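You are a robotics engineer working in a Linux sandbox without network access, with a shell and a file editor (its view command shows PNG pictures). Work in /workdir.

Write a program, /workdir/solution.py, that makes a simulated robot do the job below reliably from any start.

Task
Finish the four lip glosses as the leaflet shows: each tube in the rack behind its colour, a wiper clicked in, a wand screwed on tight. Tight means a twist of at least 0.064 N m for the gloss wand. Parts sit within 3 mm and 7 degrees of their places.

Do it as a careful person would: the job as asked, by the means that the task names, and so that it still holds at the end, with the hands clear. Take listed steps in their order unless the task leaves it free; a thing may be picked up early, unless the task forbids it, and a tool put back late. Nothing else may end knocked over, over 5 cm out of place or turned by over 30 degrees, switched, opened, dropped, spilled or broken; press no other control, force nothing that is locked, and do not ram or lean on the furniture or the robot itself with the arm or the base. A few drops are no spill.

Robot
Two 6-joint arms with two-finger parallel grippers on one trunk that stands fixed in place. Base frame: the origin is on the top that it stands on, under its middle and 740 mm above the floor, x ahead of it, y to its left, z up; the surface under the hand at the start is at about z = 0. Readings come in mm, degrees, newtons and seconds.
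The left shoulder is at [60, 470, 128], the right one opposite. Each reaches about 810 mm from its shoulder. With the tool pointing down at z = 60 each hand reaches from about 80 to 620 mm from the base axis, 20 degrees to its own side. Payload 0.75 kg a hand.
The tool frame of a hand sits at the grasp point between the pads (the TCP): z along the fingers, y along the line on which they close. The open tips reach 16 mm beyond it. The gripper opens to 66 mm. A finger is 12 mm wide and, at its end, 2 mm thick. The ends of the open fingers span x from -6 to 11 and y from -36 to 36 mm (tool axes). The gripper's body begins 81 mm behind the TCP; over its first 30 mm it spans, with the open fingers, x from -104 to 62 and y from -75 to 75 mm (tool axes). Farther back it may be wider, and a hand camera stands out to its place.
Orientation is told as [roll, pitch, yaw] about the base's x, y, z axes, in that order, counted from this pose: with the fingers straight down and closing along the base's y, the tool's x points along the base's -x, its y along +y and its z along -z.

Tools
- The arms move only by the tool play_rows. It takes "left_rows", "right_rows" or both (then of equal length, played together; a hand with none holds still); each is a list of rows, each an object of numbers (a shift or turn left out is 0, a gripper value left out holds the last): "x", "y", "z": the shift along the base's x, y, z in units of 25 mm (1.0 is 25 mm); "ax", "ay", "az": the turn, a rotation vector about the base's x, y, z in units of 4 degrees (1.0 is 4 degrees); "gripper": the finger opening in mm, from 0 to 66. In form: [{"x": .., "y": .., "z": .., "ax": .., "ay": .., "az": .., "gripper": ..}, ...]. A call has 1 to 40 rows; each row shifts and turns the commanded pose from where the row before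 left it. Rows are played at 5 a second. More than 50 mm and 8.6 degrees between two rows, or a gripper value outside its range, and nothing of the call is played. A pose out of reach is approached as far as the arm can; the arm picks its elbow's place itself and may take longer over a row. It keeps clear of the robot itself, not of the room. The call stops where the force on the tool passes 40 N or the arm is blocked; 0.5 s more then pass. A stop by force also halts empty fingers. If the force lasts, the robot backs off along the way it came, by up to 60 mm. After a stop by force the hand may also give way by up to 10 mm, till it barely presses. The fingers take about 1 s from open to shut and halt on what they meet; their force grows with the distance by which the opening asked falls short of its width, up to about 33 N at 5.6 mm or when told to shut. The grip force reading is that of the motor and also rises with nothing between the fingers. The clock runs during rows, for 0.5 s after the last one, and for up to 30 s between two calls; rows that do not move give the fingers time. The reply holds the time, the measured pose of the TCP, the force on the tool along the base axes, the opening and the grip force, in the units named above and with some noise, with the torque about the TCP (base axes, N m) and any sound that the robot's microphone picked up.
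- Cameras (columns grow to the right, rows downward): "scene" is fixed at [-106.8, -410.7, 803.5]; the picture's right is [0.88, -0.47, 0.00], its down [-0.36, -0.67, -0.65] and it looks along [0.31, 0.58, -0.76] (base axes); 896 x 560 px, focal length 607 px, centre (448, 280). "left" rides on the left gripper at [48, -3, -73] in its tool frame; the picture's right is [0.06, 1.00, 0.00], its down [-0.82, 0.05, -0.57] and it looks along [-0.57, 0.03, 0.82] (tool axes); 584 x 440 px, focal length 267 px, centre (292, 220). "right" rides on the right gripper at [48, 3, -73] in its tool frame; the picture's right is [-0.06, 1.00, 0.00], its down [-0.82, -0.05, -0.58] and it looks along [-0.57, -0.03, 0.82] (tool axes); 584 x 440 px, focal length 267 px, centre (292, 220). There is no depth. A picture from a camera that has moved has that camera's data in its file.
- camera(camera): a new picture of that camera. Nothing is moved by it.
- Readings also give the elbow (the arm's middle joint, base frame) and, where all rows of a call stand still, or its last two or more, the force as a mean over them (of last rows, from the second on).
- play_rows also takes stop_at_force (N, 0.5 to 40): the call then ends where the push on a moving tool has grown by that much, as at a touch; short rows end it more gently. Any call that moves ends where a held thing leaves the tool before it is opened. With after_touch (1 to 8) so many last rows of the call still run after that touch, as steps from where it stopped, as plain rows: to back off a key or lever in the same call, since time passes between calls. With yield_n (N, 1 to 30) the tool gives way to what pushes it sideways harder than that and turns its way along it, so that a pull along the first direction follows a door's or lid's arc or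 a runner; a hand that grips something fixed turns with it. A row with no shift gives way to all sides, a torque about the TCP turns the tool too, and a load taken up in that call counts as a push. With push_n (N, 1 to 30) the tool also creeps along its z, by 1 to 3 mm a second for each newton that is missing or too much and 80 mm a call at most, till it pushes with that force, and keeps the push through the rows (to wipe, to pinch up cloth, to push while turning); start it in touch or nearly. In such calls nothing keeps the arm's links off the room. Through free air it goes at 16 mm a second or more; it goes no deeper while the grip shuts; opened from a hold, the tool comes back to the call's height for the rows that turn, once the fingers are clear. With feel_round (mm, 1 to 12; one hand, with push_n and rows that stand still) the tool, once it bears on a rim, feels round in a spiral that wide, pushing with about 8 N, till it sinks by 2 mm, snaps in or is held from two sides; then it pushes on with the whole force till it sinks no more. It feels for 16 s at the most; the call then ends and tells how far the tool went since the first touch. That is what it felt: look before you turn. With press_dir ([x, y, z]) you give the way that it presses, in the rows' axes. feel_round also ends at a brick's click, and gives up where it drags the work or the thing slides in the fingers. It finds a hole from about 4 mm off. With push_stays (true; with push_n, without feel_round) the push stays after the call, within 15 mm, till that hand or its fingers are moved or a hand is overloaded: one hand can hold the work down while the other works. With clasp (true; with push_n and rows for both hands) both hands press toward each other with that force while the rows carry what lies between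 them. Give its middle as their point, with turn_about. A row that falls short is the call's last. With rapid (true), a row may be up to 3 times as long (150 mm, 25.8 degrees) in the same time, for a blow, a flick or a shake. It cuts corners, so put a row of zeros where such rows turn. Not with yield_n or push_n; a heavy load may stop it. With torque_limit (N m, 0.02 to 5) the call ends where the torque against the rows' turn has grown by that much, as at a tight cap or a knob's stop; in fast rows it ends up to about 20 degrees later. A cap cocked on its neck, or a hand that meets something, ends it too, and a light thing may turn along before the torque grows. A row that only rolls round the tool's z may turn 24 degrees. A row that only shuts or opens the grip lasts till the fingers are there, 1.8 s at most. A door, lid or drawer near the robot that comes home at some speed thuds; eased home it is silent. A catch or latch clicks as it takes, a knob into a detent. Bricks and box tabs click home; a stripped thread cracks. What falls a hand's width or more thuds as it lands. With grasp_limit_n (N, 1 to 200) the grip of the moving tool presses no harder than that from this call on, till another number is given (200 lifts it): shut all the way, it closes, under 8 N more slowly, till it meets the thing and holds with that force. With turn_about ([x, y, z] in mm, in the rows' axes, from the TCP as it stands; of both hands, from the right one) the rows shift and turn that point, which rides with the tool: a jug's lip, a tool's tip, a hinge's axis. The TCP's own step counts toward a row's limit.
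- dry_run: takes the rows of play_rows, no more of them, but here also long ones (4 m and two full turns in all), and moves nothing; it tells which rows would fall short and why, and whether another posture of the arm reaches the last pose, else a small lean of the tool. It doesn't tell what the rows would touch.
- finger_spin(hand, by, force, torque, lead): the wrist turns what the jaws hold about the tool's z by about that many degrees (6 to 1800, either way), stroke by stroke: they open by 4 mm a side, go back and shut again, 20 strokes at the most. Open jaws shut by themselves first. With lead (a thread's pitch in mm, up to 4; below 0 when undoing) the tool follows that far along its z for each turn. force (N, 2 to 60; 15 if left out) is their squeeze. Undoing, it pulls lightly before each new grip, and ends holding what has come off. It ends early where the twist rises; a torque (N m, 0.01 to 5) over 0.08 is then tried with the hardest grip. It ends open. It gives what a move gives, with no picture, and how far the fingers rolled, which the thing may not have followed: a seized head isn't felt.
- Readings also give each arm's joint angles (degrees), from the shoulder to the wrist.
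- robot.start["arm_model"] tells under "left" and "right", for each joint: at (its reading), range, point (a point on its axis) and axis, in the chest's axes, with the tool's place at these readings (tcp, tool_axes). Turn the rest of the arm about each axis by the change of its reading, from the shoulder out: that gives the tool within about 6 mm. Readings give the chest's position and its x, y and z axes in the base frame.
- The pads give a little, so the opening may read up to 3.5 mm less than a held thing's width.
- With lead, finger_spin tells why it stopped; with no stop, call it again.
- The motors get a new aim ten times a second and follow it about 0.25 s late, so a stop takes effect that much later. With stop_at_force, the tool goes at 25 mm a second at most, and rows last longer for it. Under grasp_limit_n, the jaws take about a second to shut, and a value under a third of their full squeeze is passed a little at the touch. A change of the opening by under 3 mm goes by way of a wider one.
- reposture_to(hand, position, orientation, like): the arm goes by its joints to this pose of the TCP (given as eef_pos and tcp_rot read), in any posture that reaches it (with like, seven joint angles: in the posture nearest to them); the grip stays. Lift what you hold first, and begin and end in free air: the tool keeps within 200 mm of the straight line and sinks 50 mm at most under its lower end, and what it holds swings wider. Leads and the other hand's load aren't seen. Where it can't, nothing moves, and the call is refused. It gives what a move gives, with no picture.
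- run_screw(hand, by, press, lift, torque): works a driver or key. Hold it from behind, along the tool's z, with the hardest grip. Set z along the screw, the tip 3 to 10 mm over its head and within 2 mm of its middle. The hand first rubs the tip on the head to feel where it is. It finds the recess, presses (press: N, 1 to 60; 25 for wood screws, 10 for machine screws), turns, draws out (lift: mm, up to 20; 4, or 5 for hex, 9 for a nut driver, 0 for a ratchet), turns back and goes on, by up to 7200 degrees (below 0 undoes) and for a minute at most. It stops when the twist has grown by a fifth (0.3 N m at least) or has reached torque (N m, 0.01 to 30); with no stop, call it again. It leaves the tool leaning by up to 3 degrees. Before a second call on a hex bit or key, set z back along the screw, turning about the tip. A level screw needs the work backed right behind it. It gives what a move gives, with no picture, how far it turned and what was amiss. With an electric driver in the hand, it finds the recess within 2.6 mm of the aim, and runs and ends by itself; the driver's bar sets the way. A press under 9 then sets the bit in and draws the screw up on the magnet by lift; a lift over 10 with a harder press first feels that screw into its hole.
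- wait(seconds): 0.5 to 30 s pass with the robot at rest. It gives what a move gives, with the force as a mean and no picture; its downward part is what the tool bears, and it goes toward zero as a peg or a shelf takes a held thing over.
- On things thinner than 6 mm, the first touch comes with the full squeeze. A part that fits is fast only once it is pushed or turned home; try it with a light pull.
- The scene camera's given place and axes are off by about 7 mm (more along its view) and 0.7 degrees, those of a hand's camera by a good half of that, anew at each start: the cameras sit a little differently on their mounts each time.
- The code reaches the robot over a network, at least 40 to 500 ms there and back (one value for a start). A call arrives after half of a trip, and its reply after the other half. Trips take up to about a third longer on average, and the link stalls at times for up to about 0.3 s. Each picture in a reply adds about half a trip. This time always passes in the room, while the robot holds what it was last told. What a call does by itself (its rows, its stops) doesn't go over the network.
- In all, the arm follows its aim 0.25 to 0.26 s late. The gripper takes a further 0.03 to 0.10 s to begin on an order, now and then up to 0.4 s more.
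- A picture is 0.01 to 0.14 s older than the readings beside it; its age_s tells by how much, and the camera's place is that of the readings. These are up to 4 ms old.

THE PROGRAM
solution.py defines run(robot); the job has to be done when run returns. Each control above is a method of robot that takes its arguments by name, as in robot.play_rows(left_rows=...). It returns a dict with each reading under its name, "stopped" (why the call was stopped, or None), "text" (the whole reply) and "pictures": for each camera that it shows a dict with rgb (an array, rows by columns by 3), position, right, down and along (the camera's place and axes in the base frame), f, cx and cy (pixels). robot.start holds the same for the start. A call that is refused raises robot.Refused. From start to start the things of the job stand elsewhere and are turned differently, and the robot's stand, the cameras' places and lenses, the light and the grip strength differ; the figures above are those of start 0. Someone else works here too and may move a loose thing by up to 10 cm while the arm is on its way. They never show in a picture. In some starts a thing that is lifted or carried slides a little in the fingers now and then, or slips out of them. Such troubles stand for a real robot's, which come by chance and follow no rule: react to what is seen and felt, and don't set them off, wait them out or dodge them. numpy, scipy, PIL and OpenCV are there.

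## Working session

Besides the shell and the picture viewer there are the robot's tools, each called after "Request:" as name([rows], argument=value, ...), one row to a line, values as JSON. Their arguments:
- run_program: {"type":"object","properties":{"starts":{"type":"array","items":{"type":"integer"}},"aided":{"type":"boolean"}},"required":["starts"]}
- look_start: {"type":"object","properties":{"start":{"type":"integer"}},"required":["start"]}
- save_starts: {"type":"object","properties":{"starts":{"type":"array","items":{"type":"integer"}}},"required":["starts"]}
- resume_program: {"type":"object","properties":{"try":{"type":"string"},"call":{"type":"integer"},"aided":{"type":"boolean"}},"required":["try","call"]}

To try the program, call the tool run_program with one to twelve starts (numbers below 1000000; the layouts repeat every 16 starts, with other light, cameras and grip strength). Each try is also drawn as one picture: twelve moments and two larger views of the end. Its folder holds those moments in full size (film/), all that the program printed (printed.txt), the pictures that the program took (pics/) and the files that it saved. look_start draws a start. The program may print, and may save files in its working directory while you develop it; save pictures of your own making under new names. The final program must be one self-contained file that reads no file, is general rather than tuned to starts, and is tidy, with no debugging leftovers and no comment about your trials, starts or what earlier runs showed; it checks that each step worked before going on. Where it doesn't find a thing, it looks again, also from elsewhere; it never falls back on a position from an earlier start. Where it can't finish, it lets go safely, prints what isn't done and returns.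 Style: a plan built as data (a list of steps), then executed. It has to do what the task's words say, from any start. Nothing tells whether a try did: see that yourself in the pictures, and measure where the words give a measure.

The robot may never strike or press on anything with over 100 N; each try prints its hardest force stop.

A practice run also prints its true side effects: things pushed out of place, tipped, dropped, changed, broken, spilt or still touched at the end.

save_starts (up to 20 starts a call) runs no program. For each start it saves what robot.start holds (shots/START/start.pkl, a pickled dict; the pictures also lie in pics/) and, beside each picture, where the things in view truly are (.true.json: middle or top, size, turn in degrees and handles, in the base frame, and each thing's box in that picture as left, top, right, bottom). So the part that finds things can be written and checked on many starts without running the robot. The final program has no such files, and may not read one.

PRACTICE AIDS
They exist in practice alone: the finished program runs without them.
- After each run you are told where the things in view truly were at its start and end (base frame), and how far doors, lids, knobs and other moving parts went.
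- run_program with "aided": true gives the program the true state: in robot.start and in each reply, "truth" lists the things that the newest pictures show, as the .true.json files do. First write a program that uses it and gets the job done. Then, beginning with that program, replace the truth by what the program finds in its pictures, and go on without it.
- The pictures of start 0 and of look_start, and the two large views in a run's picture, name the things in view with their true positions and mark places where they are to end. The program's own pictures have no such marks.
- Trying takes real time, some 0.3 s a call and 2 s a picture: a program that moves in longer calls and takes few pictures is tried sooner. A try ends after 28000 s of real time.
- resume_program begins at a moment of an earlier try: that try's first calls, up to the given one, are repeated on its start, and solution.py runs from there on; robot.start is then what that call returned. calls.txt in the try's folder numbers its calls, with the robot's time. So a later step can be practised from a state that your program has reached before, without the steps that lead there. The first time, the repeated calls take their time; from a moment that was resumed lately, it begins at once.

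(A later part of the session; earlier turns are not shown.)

```bash
cd /workdir; cat src/80_carry.py src/85_finish.py src/90_plan.py
```

```text
# ---------------------------------------------------------------- carrying a part to its seat

Grasp = collections.namedtuple("Grasp", "cost arm part hold spin shifts opening")
EASY = 18.0        # the cost up to which a carry is made without looking for a better way
DETOUR = 12.0      # the cost of setting a part down and taking it anew
RETRIES = [(0, 0), (0, 0), (-1, 0), (1, 0), (-0.5, 0.9), (-0.5, -0.9), (0.5, 0.9), (0.5, -0.9), (-2, 0), (2, 0),
           (-1.5, 1), (-1.5, -1), (0, 1.8), (0, -1.8)]      # in a part's capture


def spin_at(arm, part, hold, solids):
    """The cost and the spin with which a held part is best lowered into this pose."""
    return best_spin(arm, part, hold, [0 * UP, part.kind.entry[-1] * UP], part.kind.width + 10, solids)


def seat_holds(bench, seat):
    """The holds in which a part can be brought to the seat, each with its cost and its arm."""
    solids = bench.solids(*bench.column(seat.colour))
    holds = {lean: hold_of(seat.kind, lean, seat.kind.depths[0]) for lean in (0, 10, 20, 30, 40, 50, 55)}
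    return [(lean / 10 + spin_at(arm, seat, hold, solids)[0], arm, hold)
            for lean, hold in holds.items() for arm in bench.arms]


def any_holds(bench, kind):
    """The holds in which a part can at least be lifted, each with its cost and its arm."""
    leans = [0] + [side * lean for lean in (25, 50, 65, 80, 90, 105, 120, 135) for side in (1, -1)]
    holds = [(2 * i, hold_of(kind, lean, depth)) for i, depth in enumerate(kind.depths) for lean in leans]
    holds += [(6, hold_of(kind, 75, 5, roll)) for roll in (90, -90) if kind is WIPER]      # by its two ends
    return [(cost, arm, hold) for cost, hold in holds for arm in bench.arms]


def manner(arm, hold):
    return arm, *hold.place.round(1)


def best_grasp(bench, parts, holds):
    """The easiest way to take one of the parts in one of the holds."""
    best, plays = Grasp(np.inf, *[None] * 6), ((0, 11), (2.5, 6))
    for part in parts:
        solids = bench.solids(part)
        choices = itertools.product(ways_out(part, solids), sorted(holds, key=by_cost), plays)
        for (draw, shifts), (onward, arm, hold), (narrow, play) in choices:
            least = draw + onward + narrow + 4 * bench.fumbles[manner(arm, hold)]
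            if least < best.cost:
                opening = girth(part.kind, hold) + play
                cost, spin = best_spin(arm, part, hold, shifts, opening, solids)
                best = min(best, Grasp(least + cost, arm, part, hold, spin, shifts, opening), key=by_cost)
    return best


def refit(bench, view, part, slack):
    """Bring a part's place up to date from one picture. Its height and its tilt are known better than that."""
    level = np.abs(part.pose.axes[2]) < 0.7
    spread = [*np.where(level, slack, 0.6), *np.where(level | (not part.stray), 0, 3)]
    found, score = match([view], part.kind, near_guesses(part.pose, slack), spread, bench.solids(part))
    if part.kind is WIPER:
        score *= tint_agrees([view], found)      # a bare neck has much the same outline
    if score < part.kind.sure - 0.1 or norm(found.pose.place - part.pose.place) > 3 * slack:
        part.stray = True
        raise Trouble(f"the {part.kind.name} is not where it was seen")
    part.pose = found.pose


def take(bench, grasp):
    """Find the part again, close the fingers on it and lift it clear."""
    _, arm, part, hold, spin, shifts, opening = grasp
    kind, balls = part.kind, hand_balls(opening)

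    def tool(shift):
        return (part.pose.spun(spin) @ hold.inverse()).shifted(shift)

    above = raised(tool(shifts[-1]), hand_balls(OPEN))
    refit(bench, bench.look_from_near(arm, above, part.landmarks(), 15, [part]), part, 4)
    lowest = raised(tool(shifts[-1]), balls, part.balls()[:, 2:].sum(1).max() + 10)
    nears = [lowest.shifted(UP * height) for height in (0, 8, 16, 28, 44)]
    near = nears[np.minimum(clearance(arm, arm.joints_for(stack(nears)), balls, bench.solids()), 7).argmax()]
    bench.travel(arm, near, opening)
    refit(bench, arm.look(), part, 2)
    arm.settle(tool(shifts[-1] + UP * (near.place - tool(shifts[-1]).place)[2]), kind.pad, 1.5, 3, 2.5)
    bench.fumbles[manner(arm, hold)] += 1
    part.stray = True
    for shift in shifts[::-1]:
        glide(arm, tool(shift), kind.pad, 16)
    width, load = arm.grip(0, kind.squeeze), Thing(kind, hold, part.colour)
    if not spans(width, load):
        arm.grip(opening)
        raise Trouble(f"the fingers shut to {width:.1f} mm, not on the {kind.name}")
    bench.fumbles[manner(arm, hold)] -= 1
    origin, arm.load = arm.pose(), load
    bench.loose.remove(part)
    for shift in shifts[1:]:
        arm.go(origin.shifted(shift), 8)
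    rise(arm, step=12)


def check_load(view):
    """Measure how the part lies in the fingers: it may have slid along itself, or swung round the pads."""
    load, kind, fits = view.arm.load, view.arm.load.kind, []
    for angle, slide in itertools.product((-12, -6, 0, 6, 12), (0.06, 0.03, 0, -0.03, -0.07, -0.13, -0.2)):
        swing = Pose(kind.pad, turn([0, angle, 0])) @ Pose(kind.pad).inverse()
        guess = view.tool @ swing @ load.pose @ Pose(UP * kind.length * slide)
        pose, score = fit([view], kind.shape, guess, [2, 0.7, 2, 1, 4, 1.5 * (kind is TUBE)])
        hold = view.tool.inverse() @ pose
        aside = norm((hold.inner(kind.pad) - load.pose.inner(kind.pad))[:2])
        fits.append((hold, score, score - angle_between(hold.axis, load.pose.axis) / 200 - aside / 50))
    hold, score, _ = max(fits, key=by_score)
    if score < 0.2 or not spans(view.width, load):
        raise Trouble(f"the {kind.name} is not in the fingers")
    load.pose = hold


def see_rack(bench, view):
    """The rack's pose as one picture has it, or None. The bench follows suit."""
    rack, load, found = bench.fixtures[RACK], view.arm.load, find_rack(view, bench.order)
    screens = Solids(bench.blocks(rack) + (placed(load.blocks(), view.tool) if load else []))
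    guesses = [rack.pose] + ([found[0]] if found and norm(found[0].place - rack.pose.place) > 6 else [])
    for guess in guesses:
        pose, score = fit([view], RACK.shape, guess, [3, 3, 1.5, 0.3, 0.3, 1.5], (8, 5, 3, 2), screens)
        dots = pose.outer(DOTS)
        shown = view.shows(view.pixels(dots)) & ~screens.hide(view.camera.place, dots)
        right = np.array([dot_colour(view, dot) for dot in dots]) == bench.order
        if score > 0.55 and (right & shown).sum() > shown.sum() / 2:
            bench.set_rack(Pose(at_height(pose.place, 0), about_z(heading(pose.axes[:, 0]))))
            return pose
    return None


def seat_for_load(bench, arm, colour):
    """The pose that the held part is to have in the rack."""
    seat = bench.seat(arm.load.kind, colour)
    spin = spin_at(arm, seat, arm.load.pose, bench.solids(*bench.column(colour)))[1]
    if spin is None:
        raise Trouble(f"the {colour} pocket is out of this grasp's reach")
    return seat.pose.spun(spin)


def find_seat(bench, arm, colour):
    """With the part held high, look for the rack, which may have been moved: ahead first, then to all sides."""
    misses = 0
    for _ in range(8):
        before, tool = bench.fixtures[RACK].pose, seat_for_load(bench, arm, colour) @ arm.load.pose.inverse()
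        tool = Pose(tool.place, straightened(tool.axes, 20 if misses else 35))
        above = raised(tool, hand_balls(arm.width, arm.load), CLEAR + 30 * bool(misses))
        points = np.vstack(bench.dots() + DOT[::8, None]) + 70 * (misses > 1) * about_z(90 * misses)[0]
        view = bench.look_from_near(arm, above, points, 45)
        check_load(view)
        misses = 0 if see_rack(bench, view) else misses + 1
        if not misses and not bench.rack_moved(before):
            return
    raise Trouble("the rack is not where it was seen")


def see_seat(bench, arm, colour):
    """Look at the part and at the opening that takes it in one picture. Gives the part's pose there, or None."""
    seat, below, before = seat_for_load(bench, arm, colour), bench.column(colour)[-1:], bench.fixtures[RACK].pose
    nearest = bench.dots()[norm(bench.dots() - seat.place).argsort()[:3]]
    points = below[0].pose.outer(ring(11, 0)[::4]) if below else np.vstack(nearest + DOT[::8, None])
    hover = seat.shifted(UP * (arm.load.kind.entry[-1] + (23 if below else 43))) @ arm.load.pose.inverse()
    view = bench.look_from_near(arm, hover, points, 22, below)
    check_load(view)
    rack = see_rack(bench, view)
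    if bench.rack_moved(before) or not (rack or below):
        return None
    if rack:
        seat = rack @ before.inverse() @ seat
    for part in below:
        guesses = near_guesses(part.pose.shifted(UP * (rack.place[2] if rack else 0)), 2.5)
        screens = Solids(bench.blocks(part) + placed(arm.load.blocks(), view.tool))
        found, score = match([view], part.kind, guesses, [2, 2, 0.5, 1, 1, 0], screens, (5, 3, 2))
        if score < part.kind.sure - 0.05:
            return None
        seat = Pose(at_height(found.pose.place, seat.place[2]), seat.axes)
    return seat


def aim_at_seat(bench, arm, colour):
    for _ in range(3):
        seat = see_seat(bench, arm, colour)
        if seat:
            return seat
        find_seat(bench, arm, colour)
    raise Trouble(f"the {colour} seat does not show from close by")


def let_in(bench, arm, seat):
    """Lower the load into its seat, step by step, until something holds it up. Tells whether it went in."""
    kind, snaps = arm.load.kind, arm.snaps
    mouth = seat.shifted(UP * (kind.entry[-1] - 1)) @ arm.load.pose.inverse()
    bench.travel(arm, mouth.shifted(UP * 13))
    glide(arm, mouth.shifted(UP * 3), arm.load.tip(), 5)
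    for start, depth in zip((0, *kind.entry), kind.entry):
        goals = [mouth.shifted(-UP * each) for each in np.linspace(start, depth, 4)[1:]]
        arm.follow(arm.joints_for(stack(goals)), touching=True)
        reached = mouth.place[2] - arm.pose().place[2]
        if reached < depth - min(4, kind.entry[-1] / 3) or arm.snaps > snaps:
            break
    below_fingers = kind.length + arm.load.pose.inner(finger(arm.width, 1, 0))[:, 2].min()
    return reached > min(below_fingers, kind.entry[-1]) / 2 or arm.snaps > snaps


def put(bench, arm, aim):
    """Let the load into the pose that `aim` finds for it. Where it jams, look again and try a little aside."""
    kind = arm.load.kind
    for attempt, (ahead, aside) in enumerate(RETRIES):
        if attempt:
            arm.go(arm.pose().shifted(UP * 25), 8)
        if let_in(bench, arm, aim() @ Pose([ahead * kind.capture - kind.beyond, aside * kind.capture, 0])):
            return
    raise Trouble(f"the {kind.name} does not go into its place")


def release(arm):
    """Open the fingers and leave upward. Gives the part as it was let go."""
    part, arm.load = Thing(arm.load.kind, arm.pose() @ arm.load.pose, arm.load.colour), None
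    arm.grip(part.kind.width + 10)
    rise(arm, 30, 14)
    return part


def rests(bench, kind, near):
    """Poses in which a part can be left near a point: on bare spots of the mat, or a wand in its stand."""
    spots = bench.bare[Solids(TRUNK + bench.blocks()).distance(bench.bare) > 55]
    spots = spots[norm(spots - near).argsort()[:16:2]]
    poses = [Pose(at_height(spot + axes[:, 2] * kind.length / 2, top), axes)
             for tilt, top in kind.lying.items() for spot in spots for axes in tilted_axes(tilt)]
    if kind is not WAND:
        return poses + [Pose(at_height(spot, kind.length)) for spot in spots]
    return poses + [slot for slot in bench.slots(kind)
                    if all(norm(part.pose.place - slot.place) > 30 for part in bench.loose)]


def at_rest(kind, pose):
    """The pose into which a part sinks that is let go in this one."""
    tilt, top = min(kind.lying.items())
    lying = Pose(at_height(pose.place, top), about_z(heading(pose.axis)) @ turn([0, tilt, 0]))
    return lying if pose.axis[2] < 0 else pose


def set_down(bench, arm, holds):
    """Bring the load to rest where it is easiest to take it again in one of the holds."""
    kind, solids, best = arm.load.kind, bench.solids(), (np.inf, None)
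    for pose in rests(bench, kind, (arm.pose().place + bench.fixtures[RACK].pose.place) / 2):
        cost, spin = spin_at(arm, Thing(kind, pose), arm.load.pose, solids)
        if cost < best[0]:
            again = best_grasp(bench, [Thing(kind, at_rest(kind, pose))], holds).cost
            best = min(best, (cost + min(again, 50), pose.spun(spin)), key=by_cost)
    if best[1] is None:
        raise Trouble(f"there is no place to set the {kind.name} down")

    def aim():
        bench.travel(arm, raised(best[1] @ arm.load.pose.inverse(), hand_balls(arm.width, arm.load)))
        check_load(arm.look())
        return best[1]

    put(bench, arm, aim)


def let_go(bench, arm, holds):
    """Set the load down if it is still in the fingers. Either way, note where to look for it."""
    kind = arm.load.kind
    try:
        if spans(arm.grip(0, kind.squeeze), arm.load):
            set_down(bench, arm, holds)
    finally:
        lost = not spans(arm.width, arm.load)
        part = release(arm)
        while lost and bench.solids().distance(part.heart()) > 8:
            part.pose = part.pose.shifted(-4 * UP)
        part.stray = True
        bench.loose.append(part)


def choose_grasp(bench, seat, holds):
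    """The best way to take a part for the seat. Strays go first, while the rack has room.

    A part that lies too awkwardly is first moved to a better place.
    """
    def at_hand(strays_only):
        parts = [part for part in bench.loose if part.kind is seat.kind and part.colour in (None, seat.colour)]
        if not parts:
            raise Trouble(f"no {seat.kind.name} for the {seat.colour} gloss is in the pictures")
        return [part for part in parts if part.stray or not strays_only]

    for strays_only, bearable in ((True, EASY), (False, np.inf)):
        grasp = best_grasp(bench, at_hand(strays_only), holds)
        if grasp.cost > EASY:
            aside = best_grasp(bench, at_hand(strays_only), any_holds(bench, seat.kind))
            if aside.cost < min(bearable, grasp.cost - DETOUR - min(holds, key=by_cost)[0]):
                with_part(bench, aside, holds, None)
                bench.examine(seat.kind, bench.loose.pop().heart())
                grasp = best_grasp(bench, at_hand(strays_only), holds)
        if grasp.cost <= EASY:
            break
    if grasp.part is None:
        raise Trouble(f"no hand can bring a {seat.kind.name} to the {seat.colour} pocket")
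    return grasp


def with_part(bench, grasp, holds, colour):
    """Take a part and seat it in this colour's column. Without a colour, or after trouble, set it down."""
    arm = grasp.arm
    try:
        take(bench, grasp)
        if colour:
            find_seat(bench, arm, colour)
            put(bench, arm, lambda: aim_at_seat(bench, arm, colour))
            bench.mounted[grasp.part.kind, colour] = bench.seat(grasp.part.kind, colour)
            release(arm)
    finally:
        if arm.load:
            let_go(bench, arm, holds)


def mount(bench, kind, colour):
    """Bring a part of this kind to its seat in the column of this colour, and see that it stands there."""
    seat = bench.seat(kind, colour)
    for part in bench.loose:
        if part.kind is kind and norm(part.pose.place - seat.pose.place) < 6.5 and part.pose.axis[2] > 0.95:
            bench.loose.remove(part)
            bench.mounted[kind, colour] = seat
            return
    holds = seat_holds(bench, seat)
    grasp = choose_grasp(bench, seat, holds)
    arm, snaps = grasp.arm, grasp.arm.snaps
    with_part(bench, grasp, holds, colour)
    part = bench.mounted[kind, colour]
    part.fast = kind is WIPER and arm.snaps > snaps
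    view = bench.look_from_near(arm, arm.pose(), part.pose.outer(ring(9, 0)[::4]), 22, bench.column(colour))
    refit(bench, view, part, 2.5)
    part.pose = bench.seat(kind, colour).pose
# ---------------------------------------------------------------- clicking and screwing

PITCH, THREAD = 2.75, 720.0      # the wand's thread: mm a turn, and degrees in all
CAP_OPENING = 32.0


def look_over(bench, arm, part, above):
    """From about this tool pose, make sure that the rack stands where it did, and find the part on it."""
    before, points = bench.fixtures[RACK].pose, np.vstack([part.pose.outer(ring(9, 0)[::2]), bench.dots()])
    view = bench.look_from_near(arm, above, points, 15, bench.column(part.colour))
    seen = see_rack(bench, view) or any([see_rack(bench, each) for each in bench.look_round(arm, bench.dots(), 2)])
    if not seen or bench.rack_moved(before):
        raise Trouble("the rack is not where it was seen")
    refit(bench, view, part, 2.5)


def click(bench, kind, colour):
    """Press the wiper into the tube's neck with the fingertips, until it snaps."""
    wiper, solids = bench.mounted[kind, colour], bench.solids(*bench.column(colour))
    hold = Pose([3.5, 0, 16], FINGERS_DOWN)
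    plans = [(*best_spin(arm, wiper, hold, [0 * UP], 6, solids), arm) for arm in bench.arms]
    _, spin, arm = min(plans, key=lambda plan: plan[0] + 2 * (plan[2] in bench.parked))
    if spin is None:
        raise Trouble(f"no hand reaches the {colour} wiper from above")
    look_over(bench, arm, wiper, raised(wiper.pose.spun(spin) @ hold.inverse(), hand_balls(OPEN)))
    goal, snaps = wiper.pose.spun(spin) @ hold.inverse(), arm.snaps
    bench.travel(arm, goal.shifted(UP * 14), 6)
    glide(arm, goal.shifted(UP * 4), hold.place, 6)
    for depth in range(4, 35, 6):
        goals = [goal.shifted(-UP * each) for each in (depth - 3, depth, depth)]
        if arm.play(arm.joints_for(stack(goals)), touching=True) or arm.snaps > snaps:
            break
    rise(arm, 30, 10)
    bench.presses[colour] += 1
    wiper.fast = arm.snaps > snaps or bench.presses[colour] > 2      # found in its seat after each full press
    if not wiper.fast:
        wiper.stray = True
        raise Trouble(f"the {colour} wiper did not snap in")


def over_cap(arm, top, roll):
    """The posture with the pads round a cap whose top is there, and the wrist rolled clockwise by so much."""
    return np.r_[arm.joints_for(Pose(top - UP * 6, FINGERS_DOWN))[:5], arm.chain.sense * roll]


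def free_rolls(bench, arm, wand):
    """The longest run of wrist rolls over the cap that keeps the hand clear: its cost, the arm, and its ends."""
    rolls = np.arange(-140, 141, 10)
    q = np.array([over_cap(arm, wand.pose.place - UP * 5, roll) for roll in rolls])
    free = clearance(arm, q, hand_balls(CAP_OPENING), bench.solids(*bench.column(wand.colour))) > 6
    runs = np.split(rolls, np.flatnonzero(np.diff(free)) + 1)[int(not free[0])::2]
    first, last = max(runs, key=len, default=rolls[:1])[[0, -1]]
    return strain(arm, q).min() + (600 / (last - first) if last - first >= 40 else np.inf), arm, first, last


def tighten(bench, kind, colour):
    """Screw the wand down stroke by stroke, and draw it tight against the end of its thread."""
    wand, turned = bench.mounted[kind, colour], bench.turned
    cost, arm, first, last = min((free_rolls(bench, arm, wand) for arm in bench.arms), key=by_cost)
    if np.isinf(cost):
        raise Trouble(f"no hand has room to turn the {colour} wand")
    look_over(bench, arm, wand, raised(arm.pose(over_cap(arm, wand.pose.place, first)), hand_balls(OPEN), CLEAR + 10))
    top, budget = at_height(wand.pose.place, kind.top), turned[colour] + 1.5 * THREAD

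    def roll():
        return arm.chain.sense * arm.q[5]

    def posture(at, further=0.0):
        return over_cap(arm, top - UP * PITCH * np.clip(turned[colour] + further, 0, THREAD) / 360, at)

    def twist(by, step, limit):
        """Turn the cap, and tell whether the twist grew by the limit."""
        start = roll()
        path = np.linspace(arm.q, posture(start + by, by), int(abs(by) / step) + 2)[1:]
        stopped = arm.play(path, torque_limit=limit)
        turned[colour] += roll() - start
        return bool(stopped)

    def stroke():
        """Turn on as far as the wrist has room. Tells whether the cap stood firm against twice the twist asked."""
        while last - roll() > 12:
            if twist(min(100, last - roll()), 8 if turned[colour] < THREAD - 140 else 5, 0.06) and last - roll() > 12:
                before = turned[colour]
                if twist(min(24, last - roll()), 1.5, 0.13) and turned[colour] - before < 10:
                    return True
        return False

    bench.travel(arm, arm.pose(posture(first)).shifted(UP * 34), CAP_OPENING)
    arm.settle(arm.pose(posture(first)).shifted(UP * 32), (0, 0, 11), 1.5, 3, 2.5)
    glide(arm, arm.pose(posture(first)), (0, 0, 11), 16)
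    try:
        while turned[colour] < budget:
            if abs(arm.grip(0) - kind.width) > 3:
                raise Trouble(f"the fingers do not hold the {colour} cap")
            if stroke():
                wand.fast = turned[colour] > THREAD - 60
                if turned[colour] < THREAD / 2:
                    twist(first - roll(), 5, 0.3)      # a cap that went on askew is undone
                break
            arm.grip(CAP_OPENING)
            arm.follow(arm.sweep(arm.q, posture(first)))
            arm.settle(arm.pose(posture(first)), (0, 0, 11), 1, 1.5, 3, 3)
    finally:
        arm.grip(CAP_OPENING)
        rise(arm, 30, 14)
    if not wand.fast:
        raise Trouble(f"the {colour} wand is not tight after {turned[colour]:.0f} degrees")
# ---------------------------------------------------------------- the plan

Step = collections.namedtuple("Step", "text action kind colour")
SHIFTS = (0, 0, 20, -20, 10, -10)      # for each try of a step: how far from their usual places the cameras survey


def build_plan():
    """The leaflet's steps: all tubes, then all wipers, then all wands."""
    plan = [Step("stand the tube in the rack", mount, TUBE, colour) for colour in COLOURS]
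    for colour in COLOURS:
        plan.append(Step("set a wiper in the neck", mount, WIPER, colour))
        plan.append(Step("click the wiper in", click, WIPER, colour))
    plan += [Step("set a wand in the tube", mount, WAND, colour) for colour in COLOURS]
    plan += [Step("screw the wand tight", tighten, WAND, colour) for colour in COLOURS]
    return plan


def is_done(bench, step):
    part = bench.mounted.get((step.kind, step.colour))
    return bool(part) and not part.stray and (step.action is mount or part.fast)


def next_step(bench, plan, tries):
    """The first step that is not done, leaving out each gloss whose next step has had all its tries."""
    waiting = [step for step in plan if not is_done(bench, step)]
    stuck = {step.colour for step in waiting if tries[step] == len(SHIFTS)}
    return next((step for step in waiting if step.colour not in stuck), None)


def run(robot):
    bench, plan, tries = Bench(robot), build_plan(), collections.Counter()
    troubles = (Trouble, robot.Refused, ValueError)
    while step := next_step(bench, plan, tries):
        tries[step] += 1
        try:
            if not bench.known:
                bench.survey(SHIFTS[tries[step] - 1])
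            step.action(bench, step.kind, step.colour)
        except troubles as trouble:
            print(f"{step.colour}, {step.text}: {trouble}")
            bench.known = False
    for arm in bench.arms:
        try:
            bench.park(arm)
        except troubles as trouble:
            print(f"parking the {arm.name} arm: {trouble}")
    undone = [step for step in plan if not is_done(bench, step)]
    for step in undone:
        print(f"Not done: {step.colour}, {step.text}")
    if not undone:
        print("All four glosses are finished.")
```

```bash
cd /workdir/dev; cat sv.py rp.py tr.py mp.py trace.py trace_fault.py trace_stand.py ed.py build.py; ls ../runs | tail -50; ls ../runs/025_start109
```

```text
"""python sv.py out cols scale run:view[:zoom] ...   draws views with the matched shapes"""
from rp import *
KINDS={k.name:k for k in (TUBE,WIPER,WAND,RACK,TUBE_TRAY,WAND_TRAY,LEAFLET)}
_c={}
def get(r,only=None):
    if r not in _c:
        D=load(r); F=Fake(D); A={h:Arm(F,h) for h in('left','right')}; V={}
        E={n[0]-1:n[4] for n in D['notes'] if n[1]=='view'}
        for i,(name,k,d) in enumerate(D['log']):
            if name=='camera' and (only is None or i in only or i<36):
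                F.next=decode(d); a=A[k['camera']]; a.errors=E.get(i,a.errors); v=a.look(); v.arm=copy.copy(a); v.truth=d.get('truth',[]); v.i=i; V[i]=v
                v.matches=[(KINDS[n[3]],Pose(n[4],n[5]),n[6]) for n in D['notes'] if n[1]=='match' and n[2]==i]
            elif 'left_eef_pos' in d:
                for a in A.values(): a.read(d)
        _c[r]=V,D
    return _c[r]
def bench_at(r,i):
    V,D=get(r); n=[n for n in D['notes'] if n[1]=='bench' and n[0]<=i+1][-1]
    T=[]
    for name,col,stray,p,ax in n[2]:
        t=Thing(KINDS[name],Pose(p,ax),col); t.stray=stray; T.append(t)
    return T
def draw(v,extra=(),k=1):
    im=cv2.resize(u8(v),None,fx=k,fy=k,interpolation=cv2.INTER_CUBIC)
    for kind,pose,sc in list(v.matches)+list(extra):
        for u in outl(v,kind.shape,pose): 
            if np.abs(u).max()<3000: cv2.circle(im,tuple((u*k+(k-1)/2).round().astype(int).tolist()),0,(0,255,255),-1)
    return im
if __name__=='__main__':
    cols,k=int(sys.argv[1]),float(sys.argv[2]); ims=[]
    for a in sys.argv[3:]:
        p=a.split(':'); _c.clear(); V,D=get(p[0],{int(i) for i in p[1].split(',')})
        for i in p[1].split(','):
            v=V[int(i)]
            if len(p)>2:
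                kind,pose,sc=v.matches[int(p[2])]; im=zoom(v,pose.outer([0,0,-kind.length/3]),int(k),55,[(outl(v,kk.shape,pp),(0,255,255)) for kk,pp,_ in v.matches[-2:]])
            else: im=draw(v,k=k)
            im=np.ascontiguousarray(im); cv2.putText(im,p[0][4:]+':'+i,(4,14),0,.45,(255,255,0),1); ims.append(im)
    while len(ims)%cols: ims.append(0*ims[0])
    cv2.imwrite('/tmp/s.png',np.vstack([np.hstack(ims[i:i+cols]) for i in range(0,len(ims),cols)])[...,::-1])
import pickle,glob,sys
import gloss
from gloss import *
from sheet import sheet,lab
np.set_printoptions(precision=2,suppress=True,linewidth=190)
def path(r): return r if '/' in r else '/workdir/runs/'+r
def load(r): return pickle.load(open(path(r)+'/rec.pkl','rb'))
def decode(d):
    d=dict(d); d['pictures']={c:{**p,'rgb':cv2.imdecode(p['rgb'],1)} for c,p in d['pictures'].items()}; return d
class Fake:
    def __init__(s,D): s.start=D['start']; s.next=None
    def camera(s,camera): return s.next
def views(r):
    D=load(r); F=Fake(D); A={h:Arm(F,h) for h in('left','right')}; V=[]; tags={n[0]:n[3] for n in D['notes'] if n[1]=='view'}
    for i,(name,k,d) in enumerate(D['log']):
        if name=='camera':
            F.next=decode(d); v=A[k['camera']].look(); v.tag=tags.get(i+1,''); v.truth=d.get('truth',[]); v.i=i; V.append(v)
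        elif 'left_eef_pos' in d:
            for a in A.values(): a.read(d)
    return A,V,D
def u8(v): return np.clip(v.rgb*1.15,0,255).astype('u1')
def zoom(v,P,k=4,w=70,dots=(),raw=False):
    c=v.pixels(np.array(P,float)); x,y=(c-w).round().astype(int)
    im=cv2.warpAffine(u8(v),np.array([[k,0,-x*k+(k-1)/2],[0,k,-y*k+(k-1)/2]],float),(2*w*k,2*w*k),flags=cv2.INTER_CUBIC)
    for px,col in dots:
        for u in np.atleast_2d(px):
            q=((u-[x,y])*k+(k-1)/2)
            if np.abs(q).max()<5000: cv2.circle(im,tuple(q.round().astype(int).tolist()),1,col,-1)
    return im
def outl(v,shape,pose): return np.vstack([v.pixels(v.outline(pose.outer(s[0]))[0]) for s in shape])
def things(V,name):
    T=[]
    for v in V:
        for t in v.truth:
            if name in t['name'] and not any(norm(np.array(u['centre'])-t['centre'])<8 for u in T): T.append(t)
    return T
def tpose(t): return Pose([t['centre'][0],t['centre'][1],0],about_z(t['yaw']))
import sys,re
r,a,b=sys.argv[1],int(sys.argv[2]),int(sys.argv[3]); skip=sys.argv[4].split(',') if len(sys.argv)>4 else []
L=open(f'/workdir/runs/{r}/trace.txt').read().split('\n'); n=0; out=[]
for i,l in enumerate(L):
    m=re.match(r' *(\d+) +(\d+) (.*)',l)
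    if m: n=int(m[1]); t=m[3]
    else: t=l.strip()
    if not a<=n<=b or not t.strip(): continue
    if any(s in t for s in skip): continue
    if 'match ->' in t and i+1<len(L) and t.split('<')[0].strip() in L[i+1]: continue
    t=re.sub(r'\[ +','[',t); t=re.sub(r'(?<=\S) +',' ',t); t=t.replace(' ]',']').replace('ax[0. 0. 1.] ','').replace(' -> ',' ').replace(' tilt0','').replace('-0. ','0 ').replace('0. ','0 ').replace('  ',' ')
    print(n,t)
"""python mp.py run cols scale n,n,n  montage of a run's pictures"""
import sys,glob,cv2,numpy as np
r,cols,k=sys.argv[1],int(sys.argv[2]),float(sys.argv[3]); ims=[]
for n in sys.argv[4].split(','):
    f=glob.glob(f'/workdir/runs/{r}/pics/{int(n):03d}_*.png')[0]
    im=cv2.resize(cv2.imread(f),None,fx=k,fy=k,interpolation=cv2.INTER_AREA if k<1 else cv2.INTER_CUBIC)
    cv2.putText(im,f.split('/')[-1][:-4],(4,14),0,.5,(0,255,255),1); ims.append(im)
while len(ims)%cols: ims.append(0*ims[0])
cv2.imwrite('/tmp/s.png',np.vstack([np.hstack(ims[i:i+cols]) for i in range(0,len(ims),cols)]))
# ---- development tracer
_R=None; _depth=[0]; _tf=None; _B=[None]
def _say(*a):
    _tf.write('%4d %6.0f %s%s\n'%(len(_R.log),_R.time,'  '*_depth[0],' '.join(str(x) for x in a))); _tf.flush()
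def _near(kind,c):
    T=[t for t in (_R.truth or []) if kind.name in t['name'] and ('tray' in kind.name)==('tray' in t['name'])]
    if not T: return ''
    t=min(T,key=lambda t:norm(np.array(t['centre'])-c)); return 'err%s tilt%s'%((c-np.array(t['centre'])).round(1),t.get('tilt'))
def _fmt(x):
    if isinstance(x,Thing):
        c=x.pose.outer([0,0,-getattr(x.kind,'length',-27)/2])
        return '<%s %s %s ax%s %s>'%(x.kind.name,x.colour or '',x.pose.place.round(1),x.pose.axis.round(2),_near(x.kind,c))
    if isinstance(x,Pose): return 'P%s%s'%(x.place.round(1),x.axis.round(2))
    if isinstance(x,Kind): return x.name
    if isinstance(x,Arm): return x.name
    if isinstance(x,View): return 'view%d'%x.i
    if isinstance(x,Bench) or isinstance(x,Solids) or callable(x): return ''
    if isinstance(x,Grasp):
        if x.part is None: return 'none'
        return 'cost %.1f %s %s lean %.0f spin %s n%d open %.0f'%(x.cost,_fmt(x.arm),_fmt(x.part),np.degrees(np.arctan2(-x.hold.axis[0],-x.hold.axis[2])),x.spin,len(x.shifts),x.opening)
    if isinstance(x,(list,tuple)): return '['+' '.join(_fmt(y) for y in x[:5])+']'
    if isinstance(x,np.ndarray): return str(x.round(1)) if x.size<8 else 'arr'
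    if isinstance(x,(float,np.floating)): return '%.2f'%x
    return str(x)
def _wrap(owner,name,before=True,after=None):
    f=owner[name] if isinstance(owner,dict) else getattr(owner,name)
    def g(*a,**k):
        if before: _say(name,*[_fmt(x) for x in a if not (isinstance(x,list) and len(x)>5)])
        _depth[0]+=1
        try: r=f(*a,**k)
        except Exception as e:
            _depth[0]-=1; _say(name,'RAISED',repr(e)); raise
        _depth[0]-=1
        if after: 
            t=after(r,*a,**k)
            if t is not None: _say(name,'->',t)
        return r
    g.__name__=name
    if isinstance(owner,dict): owner[name]=g
    else: setattr(owner,name,g)
def _install():
    G=globals()
    def look(v,arm):
        v.i=len(_R.log)-1; _R.note('view',arm.name,'',arm.errors)
    _wrap(Arm,'look',False,look)
    def mt(r,views,kind,*a,**k):
        if len(views)==1: _R.note('match',views[0].i,kind.name,r[0].pose.place,r[0].pose.axes,r[1],views[0].errors); return '%s %s %.2f'%(_fmt(views[0]),_fmt(r[0]),r[1])
    _wrap(G,'match',False,mt)
    def sv(r,B,*a,**k):
        _B[0]=B; _R.note('bench',[(t.kind.name,t.colour,t.stray,t.pose.place,t.pose.axes) for t in [*B.fixtures.values(),*B.loose,*B.mounted.values()]],[a.errors for a in B.arms])
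        return ''.join('\n'+' '*16+_fmt(t)+' stray'*t.stray for t in [*B.fixtures.values(),*B.loose])+''.join('\n'+' '*16+str(a.errors.round(2)) for a in B.arms)
    _wrap(Bench,'survey',True,sv)
    _wrap(Bench,'examine',True,lambda r,B,*a:'%d views, last loose %s'%(len(r),_fmt(B.loose[-1]) if B.loose else ''))
    _wrap(Arm,'settle',False,lambda r,arm,goal,point,*a,**k:arm.miss(goal,point).round(1))
    _wrap(Arm,'grip',False,lambda r,arm,*a,**k:'%s: %.1f'%(a,r))
    def call(r,arm,rows,**k):
        d=_R.log[-1][2]
        if r or d.get('heard'): return '%s STOP %s f%s heard %s'%(arm.name,str(r)[:70],d[arm.name+'_contact_force'],d.get('heard'))
    _wrap(Arm,'call',False,call)
    res=lambda r,*a,**k:_fmt(r)
    for n in ('choose_grasp','match_stray','see_rack','see_seat','free_rolls','release'): _wrap(G,n,False,res)
    for n in ('mount','click','tighten','find_seat','set_down','let_go','take'): _wrap(G,n,True)
    _wrap(G,'check_load',False,lambda r,view:_fmt(view.arm.load.pose))
    _wrap(G,'let_in',False,lambda r,B,arm,seat:'%s off %s'%(r,((arm.pose()@arm.load.pose).place-seat.place).round(1)))
_src_run=run
def run(robot):
    global _R,_tf
    _R=Rec(robot); _tf=open('trace.txt','w'); _install()
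    if '_fault' in globals(): _fault()
    try: _src_run(_R)
    except Exception: _tb.print_exc(); _say(_tb.format_exc())
    finally: _R.save()
# ---- development tracer
_R=None; _depth=[0]; _tf=None; _B=[None]
def _say(*a):
    _tf.write('%4d %6.0f %s%s\n'%(len(_R.log),_R.time,'  '*_depth[0],' '.join(str(x) for x in a))); _tf.flush()
def _near(kind,c):
    T=[t for t in (_R.truth or []) if kind.name in t['name'] and ('tray' in kind.name)==('tray' in t['name'])]
    if not T: return ''
    t=min(T,key=lambda t:norm(np.array(t['centre'])-c)); return 'err%s tilt%s'%((c-np.array(t['centre'])).round(1),t.get('tilt'))
def _fmt(x):
    if isinstance(x,Thing):
        c=x.pose.outer([0,0,-getattr(x.kind,'length',-27)/2])
        return '<%s %s %s ax%s %s>'%(x.kind.name,x.colour or '',x.pose.place.round(1),x.pose.axis.round(2),_near(x.kind,c))
    if isinstance(x,Pose): return 'P%s%s'%(x.place.round(1),x.axis.round(2))
    if isinstance(x,Kind): return x.name
    if isinstance(x,Arm): return x.name
    if isinstance(x,View): return 'view%d'%x.i
    if isinstance(x,Bench) or isinstance(x,Solids) or callable(x): return ''
    if isinstance(x,Grasp):
        if x.part is None: return 'none'
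        return 'cost %.1f %s %s lean %.0f spin %s n%d open %.0f'%(x.cost,_fmt(x.arm),_fmt(x.part),np.degrees(np.arctan2(-x.hold.axis[0],-x.hold.axis[2])),x.spin,len(x.shifts),x.opening)
    if isinstance(x,(list,tuple)): return '['+' '.join(_fmt(y) for y in x[:5])+']'
    if isinstance(x,np.ndarray): return str(x.round(1)) if x.size<8 else 'arr'
    if isinstance(x,(float,np.floating)): return '%.2f'%x
    return str(x)
def _wrap(owner,name,before=True,after=None):
    f=owner[name] if isinstance(owner,dict) else getattr(owner,name)
    def g(*a,**k):
        if before: _say(name,*[_fmt(x) for x in a if not (isinstance(x,list) and len(x)>5)])
        _depth[0]+=1
        try: r=f(*a,**k)
        except Exception as e:
            _depth[0]-=1; _say(name,'RAISED',repr(e)); raise
        _depth[0]-=1
        if after: 
            t=after(r,*a,**k)
            if t is not None: _say(name,'->',t)
        return r
    g.__name__=name
    if isinstance(owner,dict): owner[name]=g
    else: setattr(owner,name,g)
def _install():
    G=globals()
    def look(v,arm):
        v.i=len(_R.log)-1; _R.note('view',arm.name,'',arm.errors)
    _wrap(Arm,'look',False,look)
    def mt(r,views,kind,*a,**k):
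        if len(views)==1: _R.note('match',views[0].i,kind.name,r[0].pose.place,r[0].pose.axes,r[1],views[0].errors); return '%s %s %.2f'%(_fmt(views[0]),_fmt(r[0]),r[1])
    _wrap(G,'match',False,mt)
    def sv(r,B,*a,**k):
        _B[0]=B; _R.note('bench',[(t.kind.name,t.colour,t.stray,t.pose.place,t.pose.axes) for t in [*B.fixtures.values(),*B.loose,*B.mounted.values()]],[a.errors for a in B.arms])
        return ''.join('\n'+' '*16+_fmt(t)+' stray'*t.stray for t in [*B.fixtures.values(),*B.loose])+''.join('\n'+' '*16+str(a.errors.round(2)) for a in B.arms)
    _wrap(Bench,'survey',True,sv)
    _wrap(Bench,'examine',True,lambda r,B,*a:'%d views, last loose %s'%(len(r),_fmt(B.loose[-1]) if B.loose else ''))
    _wrap(Arm,'settle',False,lambda r,arm,goal,point,*a,**k:arm.miss(goal,point).round(1))
    _wrap(Arm,'grip',False,lambda r,arm,*a,**k:'%s: %.1f'%(a,r))
    def call(r,arm,rows,**k):
        d=_R.log[-1][2]
        if r or d.get('heard'): return '%s STOP %s f%s heard %s'%(arm.name,str(r)[:70],d[arm.name+'_contact_force'],d.get('heard'))
    _wrap(Arm,'call',False,call)
    res=lambda r,*a,**k:_fmt(r)
    for n in ('choose_grasp','match_stray','see_rack','see_seat','free_rolls','release'): _wrap(G,n,False,res)
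    for n in ('mount','click','tighten','find_seat','set_down','let_go','take'): _wrap(G,n,True)
    _wrap(G,'check_load',False,lambda r,view:_fmt(view.arm.load.pose))
    _wrap(G,'let_in',False,lambda r,B,arm,seat:'%s off %s'%(r,((arm.pose()@arm.load.pose).place-seat.place).round(1)))
_src_run=run
def run(robot):
    global _R,_tf
    _R=Rec(robot); _tf=open('trace.txt','w'); _install()
    if '_fault' in globals(): _fault()
    try: _src_run(_R)
    except Exception: _tb.print_exc(); _say(_tb.format_exc())
    finally: _R.save()

def _fault():
    import os,random
    rnd=random.Random(int(os.getcwd().split('start')[-1]))
    plan={k:(rnd.randrange(4),*rnd.choice([(1,0.6),(1,1),(2,0.4),(2,0.7),(2,1),(3,1)])) for k in ('tube','wiper','wand')}
    _say('FAULT plan',plan)
    state=dict(load=None,n=collections.Counter(),calls=0); call=Arm.call
    def g(arm,rows,**k):
        if not arm.load or 'grasp_limit_n' in k: return call(arm,rows,**k)
        name=arm.load.kind.name
        if arm.load is not state['load']: state['load']=arm.load; state['n'][name]+=1; state['calls']=0
        state['calls']+=1; nth,at,part=plan[name]
        if state['n'][name]!=nth+1 or state['calls']!=at: return call(arm,rows,**k)
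        call(arm,rows[:max(1,int(len(rows)*part))],**k)
        call(arm,[{'gripper':arm.width+6},{'x':0.},{'x':0.},{'gripper':0.}])
        _say('FAULT dropped',name,arm.pose().place.round())
        return 'the held thing left the tool'
    Arm.call=g
# ---- development tracer
_R=None; _depth=[0]; _tf=None; _B=[None]
def _say(*a):
    _tf.write('%4d %6.0f %s%s\n'%(len(_R.log),_R.time,'  '*_depth[0],' '.join(str(x) for x in a))); _tf.flush()
def _near(kind,c):
    T=[t for t in (_R.truth or []) if kind.name in t['name'] and ('tray' in kind.name)==('tray' in t['name'])]
    if not T: return ''
    t=min(T,key=lambda t:norm(np.array(t['centre'])-c)); return 'err%s tilt%s'%((c-np.array(t['centre'])).round(1),t.get('tilt'))
def _fmt(x):
    if isinstance(x,Thing):
        c=x.pose.outer([0,0,-getattr(x.kind,'length',-27)/2])
        return '<%s %s %s ax%s %s>'%(x.kind.name,x.colour or '',x.pose.place.round(1),x.pose.axis.round(2),_near(x.kind,c))
    if isinstance(x,Pose): return 'P%s%s'%(x.place.round(1),x.axis.round(2))
    if isinstance(x,Kind): return x.name
    if isinstance(x,Arm): return x.name
    if isinstance(x,View): return 'view%d'%x.i
    if isinstance(x,Bench) or isinstance(x,Solids) or callable(x): return ''
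    if isinstance(x,Grasp):
        if x.part is None: return 'none'
        return 'cost %.1f %s %s lean %.0f spin %s n%d open %.0f'%(x.cost,_fmt(x.arm),_fmt(x.part),np.degrees(np.arctan2(-x.hold.axis[0],-x.hold.axis[2])),x.spin,len(x.shifts),x.opening)
    if isinstance(x,(list,tuple)): return '['+' '.join(_fmt(y) for y in x[:5])+']'
    if isinstance(x,np.ndarray): return str(x.round(1)) if x.size<8 else 'arr'
    if isinstance(x,(float,np.floating)): return '%.2f'%x
    return str(x)
def _wrap(owner,name,before=True,after=None):
    f=owner[name] if isinstance(owner,dict) else getattr(owner,name)
    def g(*a,**k):
        if before: _say(name,*[_fmt(x) for x in a if not (isinstance(x,list) and len(x)>5)])
        _depth[0]+=1
        try: r=f(*a,**k)
        except Exception as e:
            _depth[0]-=1; _say(name,'RAISED',repr(e)); raise
        _depth[0]-=1
        if after: 
            t=after(r,*a,**k)
            if t is not None: _say(name,'->',t)
        return r
    g.__name__=name
    if isinstance(owner,dict): owner[name]=g
    else: setattr(owner,name,g)
def _install():
    G=globals()
    def look(v,arm):
        v.i=len(_R.log)-1; _R.note('view',arm.name,'',arm.errors)
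    _wrap(Arm,'look',False,look)
    def mt(r,views,kind,*a,**k):
        if len(views)==1: _R.note('match',views[0].i,kind.name,r[0].pose.place,r[0].pose.axes,r[1],views[0].errors); return '%s %s %.2f'%(_fmt(views[0]),_fmt(r[0]),r[1])
    _wrap(G,'match',False,mt)
    def sv(r,B,*a,**k):
        _B[0]=B; _R.note('bench',[(t.kind.name,t.colour,t.stray,t.pose.place,t.pose.axes) for t in [*B.fixtures.values(),*B.loose,*B.mounted.values()]],[a.errors for a in B.arms])
        return ''.join('\n'+' '*16+_fmt(t)+' stray'*t.stray for t in [*B.fixtures.values(),*B.loose])+''.join('\n'+' '*16+str(a.errors.round(2)) for a in B.arms)
    _wrap(Bench,'survey',True,sv)
    _wrap(Bench,'examine',True,lambda r,B,*a:'%d views, last loose %s'%(len(r),_fmt(B.loose[-1]) if B.loose else ''))
    _wrap(Arm,'settle',False,lambda r,arm,goal,point,*a,**k:arm.miss(goal,point).round(1))
    _wrap(Arm,'grip',False,lambda r,arm,*a,**k:'%s: %.1f'%(a,r))
    def call(r,arm,rows,**k):
        d=_R.log[-1][2]
        if r or d.get('heard'): return '%s STOP %s f%s heard %s'%(arm.name,str(r)[:70],d[arm.name+'_contact_force'],d.get('heard'))
    _wrap(Arm,'call',False,call)
    res=lambda r,*a,**k:_fmt(r)
    for n in ('choose_grasp','match_stray','see_rack','see_seat','free_rolls','release'): _wrap(G,n,False,res)
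    for n in ('mount','click','tighten','find_seat','set_down','let_go','take'): _wrap(G,n,True)
    _wrap(G,'check_load',False,lambda r,view:_fmt(view.arm.load.pose))
    _wrap(G,'let_in',False,lambda r,B,arm,seat:'%s off %s'%(r,((arm.pose()@arm.load.pose).place-seat.place).round(1)))
_src_run=run
def run(robot):
    global _R,_tf
    _R=Rec(robot); _tf=open('trace.txt','w'); _install()
    import os
    n=int(os.getcwd().split('start')[-1])
    if n%16 not in (0,4,7): _fault()
    try: _src_run(_R) if n%16 not in (0,4,7) else _stand_test(_R,n)
    except Exception: _tb.print_exc(); _say(_tb.format_exc())
    finally: _R.save()

def _fault():
    import os,random
    rnd=random.Random(int(os.getcwd().split('start')[-1]))
    plan={k:(rnd.randrange(4),*rnd.choice([(1,0.6),(1,1),(2,0.4),(2,0.7),(2,1),(3,1)])) for k in ('tube','wiper','wand')}
    _say('FAULT plan',plan)
    state=dict(load=None,n=collections.Counter(),calls=0); call=Arm.call
    def g(arm,rows,**k):
        if not arm.load or 'grasp_limit_n' in k: return call(arm,rows,**k)
        name=arm.load.kind.name
        if arm.load is not state['load']: state['load']=arm.load; state['n'][name]+=1; state['calls']=0
        state['calls']+=1; nth,at,part=plan[name]
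        if state['n'][name]!=nth+1 or state['calls']!=at: return call(arm,rows,**k)
        call(arm,rows[:max(1,int(len(rows)*part))],**k)
        call(arm,[{'gripper':arm.width+6},{'x':0.},{'x':0.},{'gripper':0.}])
        _say('FAULT dropped',name,arm.pose().place.round())
        return 'the held thing left the tool'
    Arm.call=g


def _stand_test(robot,n):
    rng=np.random.default_rng(n); B=Bench(robot); B.survey(0); T0=B.fixtures[WAND_TRAY].pose
    def tray():
        t=[t for t in _R.truth if t['name']=='wand tray']; _say('TRAY',t[0]['centre'] if t else None,t[0]['yaw'] if t else None)
    def stray(): return [p for p in B.loose if p.kind is WAND and p.stray][-1]
    holds=seat_holds(B,B.seat(WAND,'orange'))
    for cycle in range(7):
        try:
            if not B.known: B.survey(0)
            T=B.fixtures[WAND_TRAY].pose; w=stray()
            if Solids(B.fixtures[WAND_TRAY].blocks()[1:]).distance(w.balls()[:,:3]).min()<50 and abs(w.pose.axis[2])<0.5:
                g=best_grasp(B,[w],any_holds(B,WAND)); _say('FETCH depth %.0f'%-g.hold.inner(WAND.pad)[2],T.inner(w.pose.place).round(),T.inner(w.tip()).round(),g.shifts[-1].round())
                with_part(B,g,holds,None); B.examine(WAND,B.loose.pop().heart()); tray(); w=stray()
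            H=any_holds(B,WAND); plan=None
            for attempt in range(60):
                side=rng.choice([-1,1]); ax=T.axes@about_z(90*side+rng.uniform(-25,25))@turn([0,90,0])
                t=Thing(WAND,Pose(T.outer([rng.uniform(-85,85),-20+side*rng.uniform(-12,30),16.5]),ax)); t.stray=True
                B.loose.remove(w)
                try:
                    if t.gaps(Solids(B.blocks(*B.fixtures.values())+B.fixtures[WAND_TRAY].blocks()[1:])).min()<6: continue
                    g2=best_grasp(B,[t],[H[i] for i in rng.choice(len(H),50,replace=False)])
                finally: B.loose.append(w)
                if g2.cost>15: continue
                g1=best_grasp(B,[w],[(0,g2.arm,g2.hold)])
                if g1.cost<10: plan=g1,g2; break
            if not plan: _say('NO PLAN'); break
            g1,g2=plan; arm=g1.arm; _say('LAY depth %.0f'%-g2.hold.inner(WAND.pad)[2],T.inner(t.pose.place).round(),T.inner(t.tip()).round(),_fmt(g2))
            take(B,g1)
            def tool(s): return (t.pose.spun(g2.spin)@arm.load.pose.inverse()).shifted(s)
            B.travel(arm,raised(tool(g2.shifts[-1]),hand_balls(arm.width,arm.load))); check_load(arm.look())
            for s in g2.shifts[::-1]: glide(arm,tool(s+UP),WAND.pad,16)
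            o=arm.pose(); arm.load=None; arm.grip(g2.opening)
            for s in g2.shifts[1:]: glide(arm,o.shifted(s),WAND.pad,16)
            rise(arm,30,14); B.examine(WAND,t.heart()); tray()
        except (Trouble,IndexError) as e:
            print(cycle,repr(e)); B.known=False
            for a in B.arms:
                if a.load: let_go(B,a,holds)
    for a in B.arms: B.park(a)
def sub(f,a,b,n=1):
    p='/workdir/'+(f if '/' in f else 'src/'+f); s=open(p).read(); assert s.count(a)==n,(f,a,s.count(a)); open(p,'w').write(s.replace(a,b))
def between(f,a,b,new):
    p='/workdir/'+(f if '/' in f else 'src/'+f); s=open(p).read(); i=s.index(a); j=s.index(b,i) if b else len(s); open(p,'w').write(s[:i]+new+s[j:])
import glob,sys
def source():
    return '\n\n'.join(open(f).read() for f in sorted(glob.glob('/workdir/src/*.py')))
if __name__=='__main__':
    s=source(); open('/workdir/dev/gloss.py','w').write(s)
    if len(sys.argv)>1:
        t='' if sys.argv[1]=='final' else '\n\n'+open('/workdir/dev/rec.py').read()+'\n\n'+open(sys.argv[1]).read()
        open('/workdir/solution.py','w').write(s+t)
    compile(s,'gloss','exec'); print(len(s.split('\n')),'lines')
019_start60
019_start61
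019_start62
020_start65
020_start66
020_start67
020_start68
020_start69
020_start70
020_start71
020_start72
020_start74
020_start75
020_start77
020_start81
021_start73
021_start76
021_start78
021_start79
021_start82
021_start85
021_start86
021_start95
022_start100
022_start101
022_start102
022_start103
022_start104
022_start105
022_start106
022_start107
022_start96
022_start97
022_start98
022_start99
023_start100
024_start100
024_start116
025_start108
025_start109
025_start110
025_start111
025_start112
025_start113
025_start114
025_start117
025_start119
025_start132
025_start135
025_start148
calls.txt
film
film.png
pics
printed.txt
rec.pkl
solution.py
trace.txt
```

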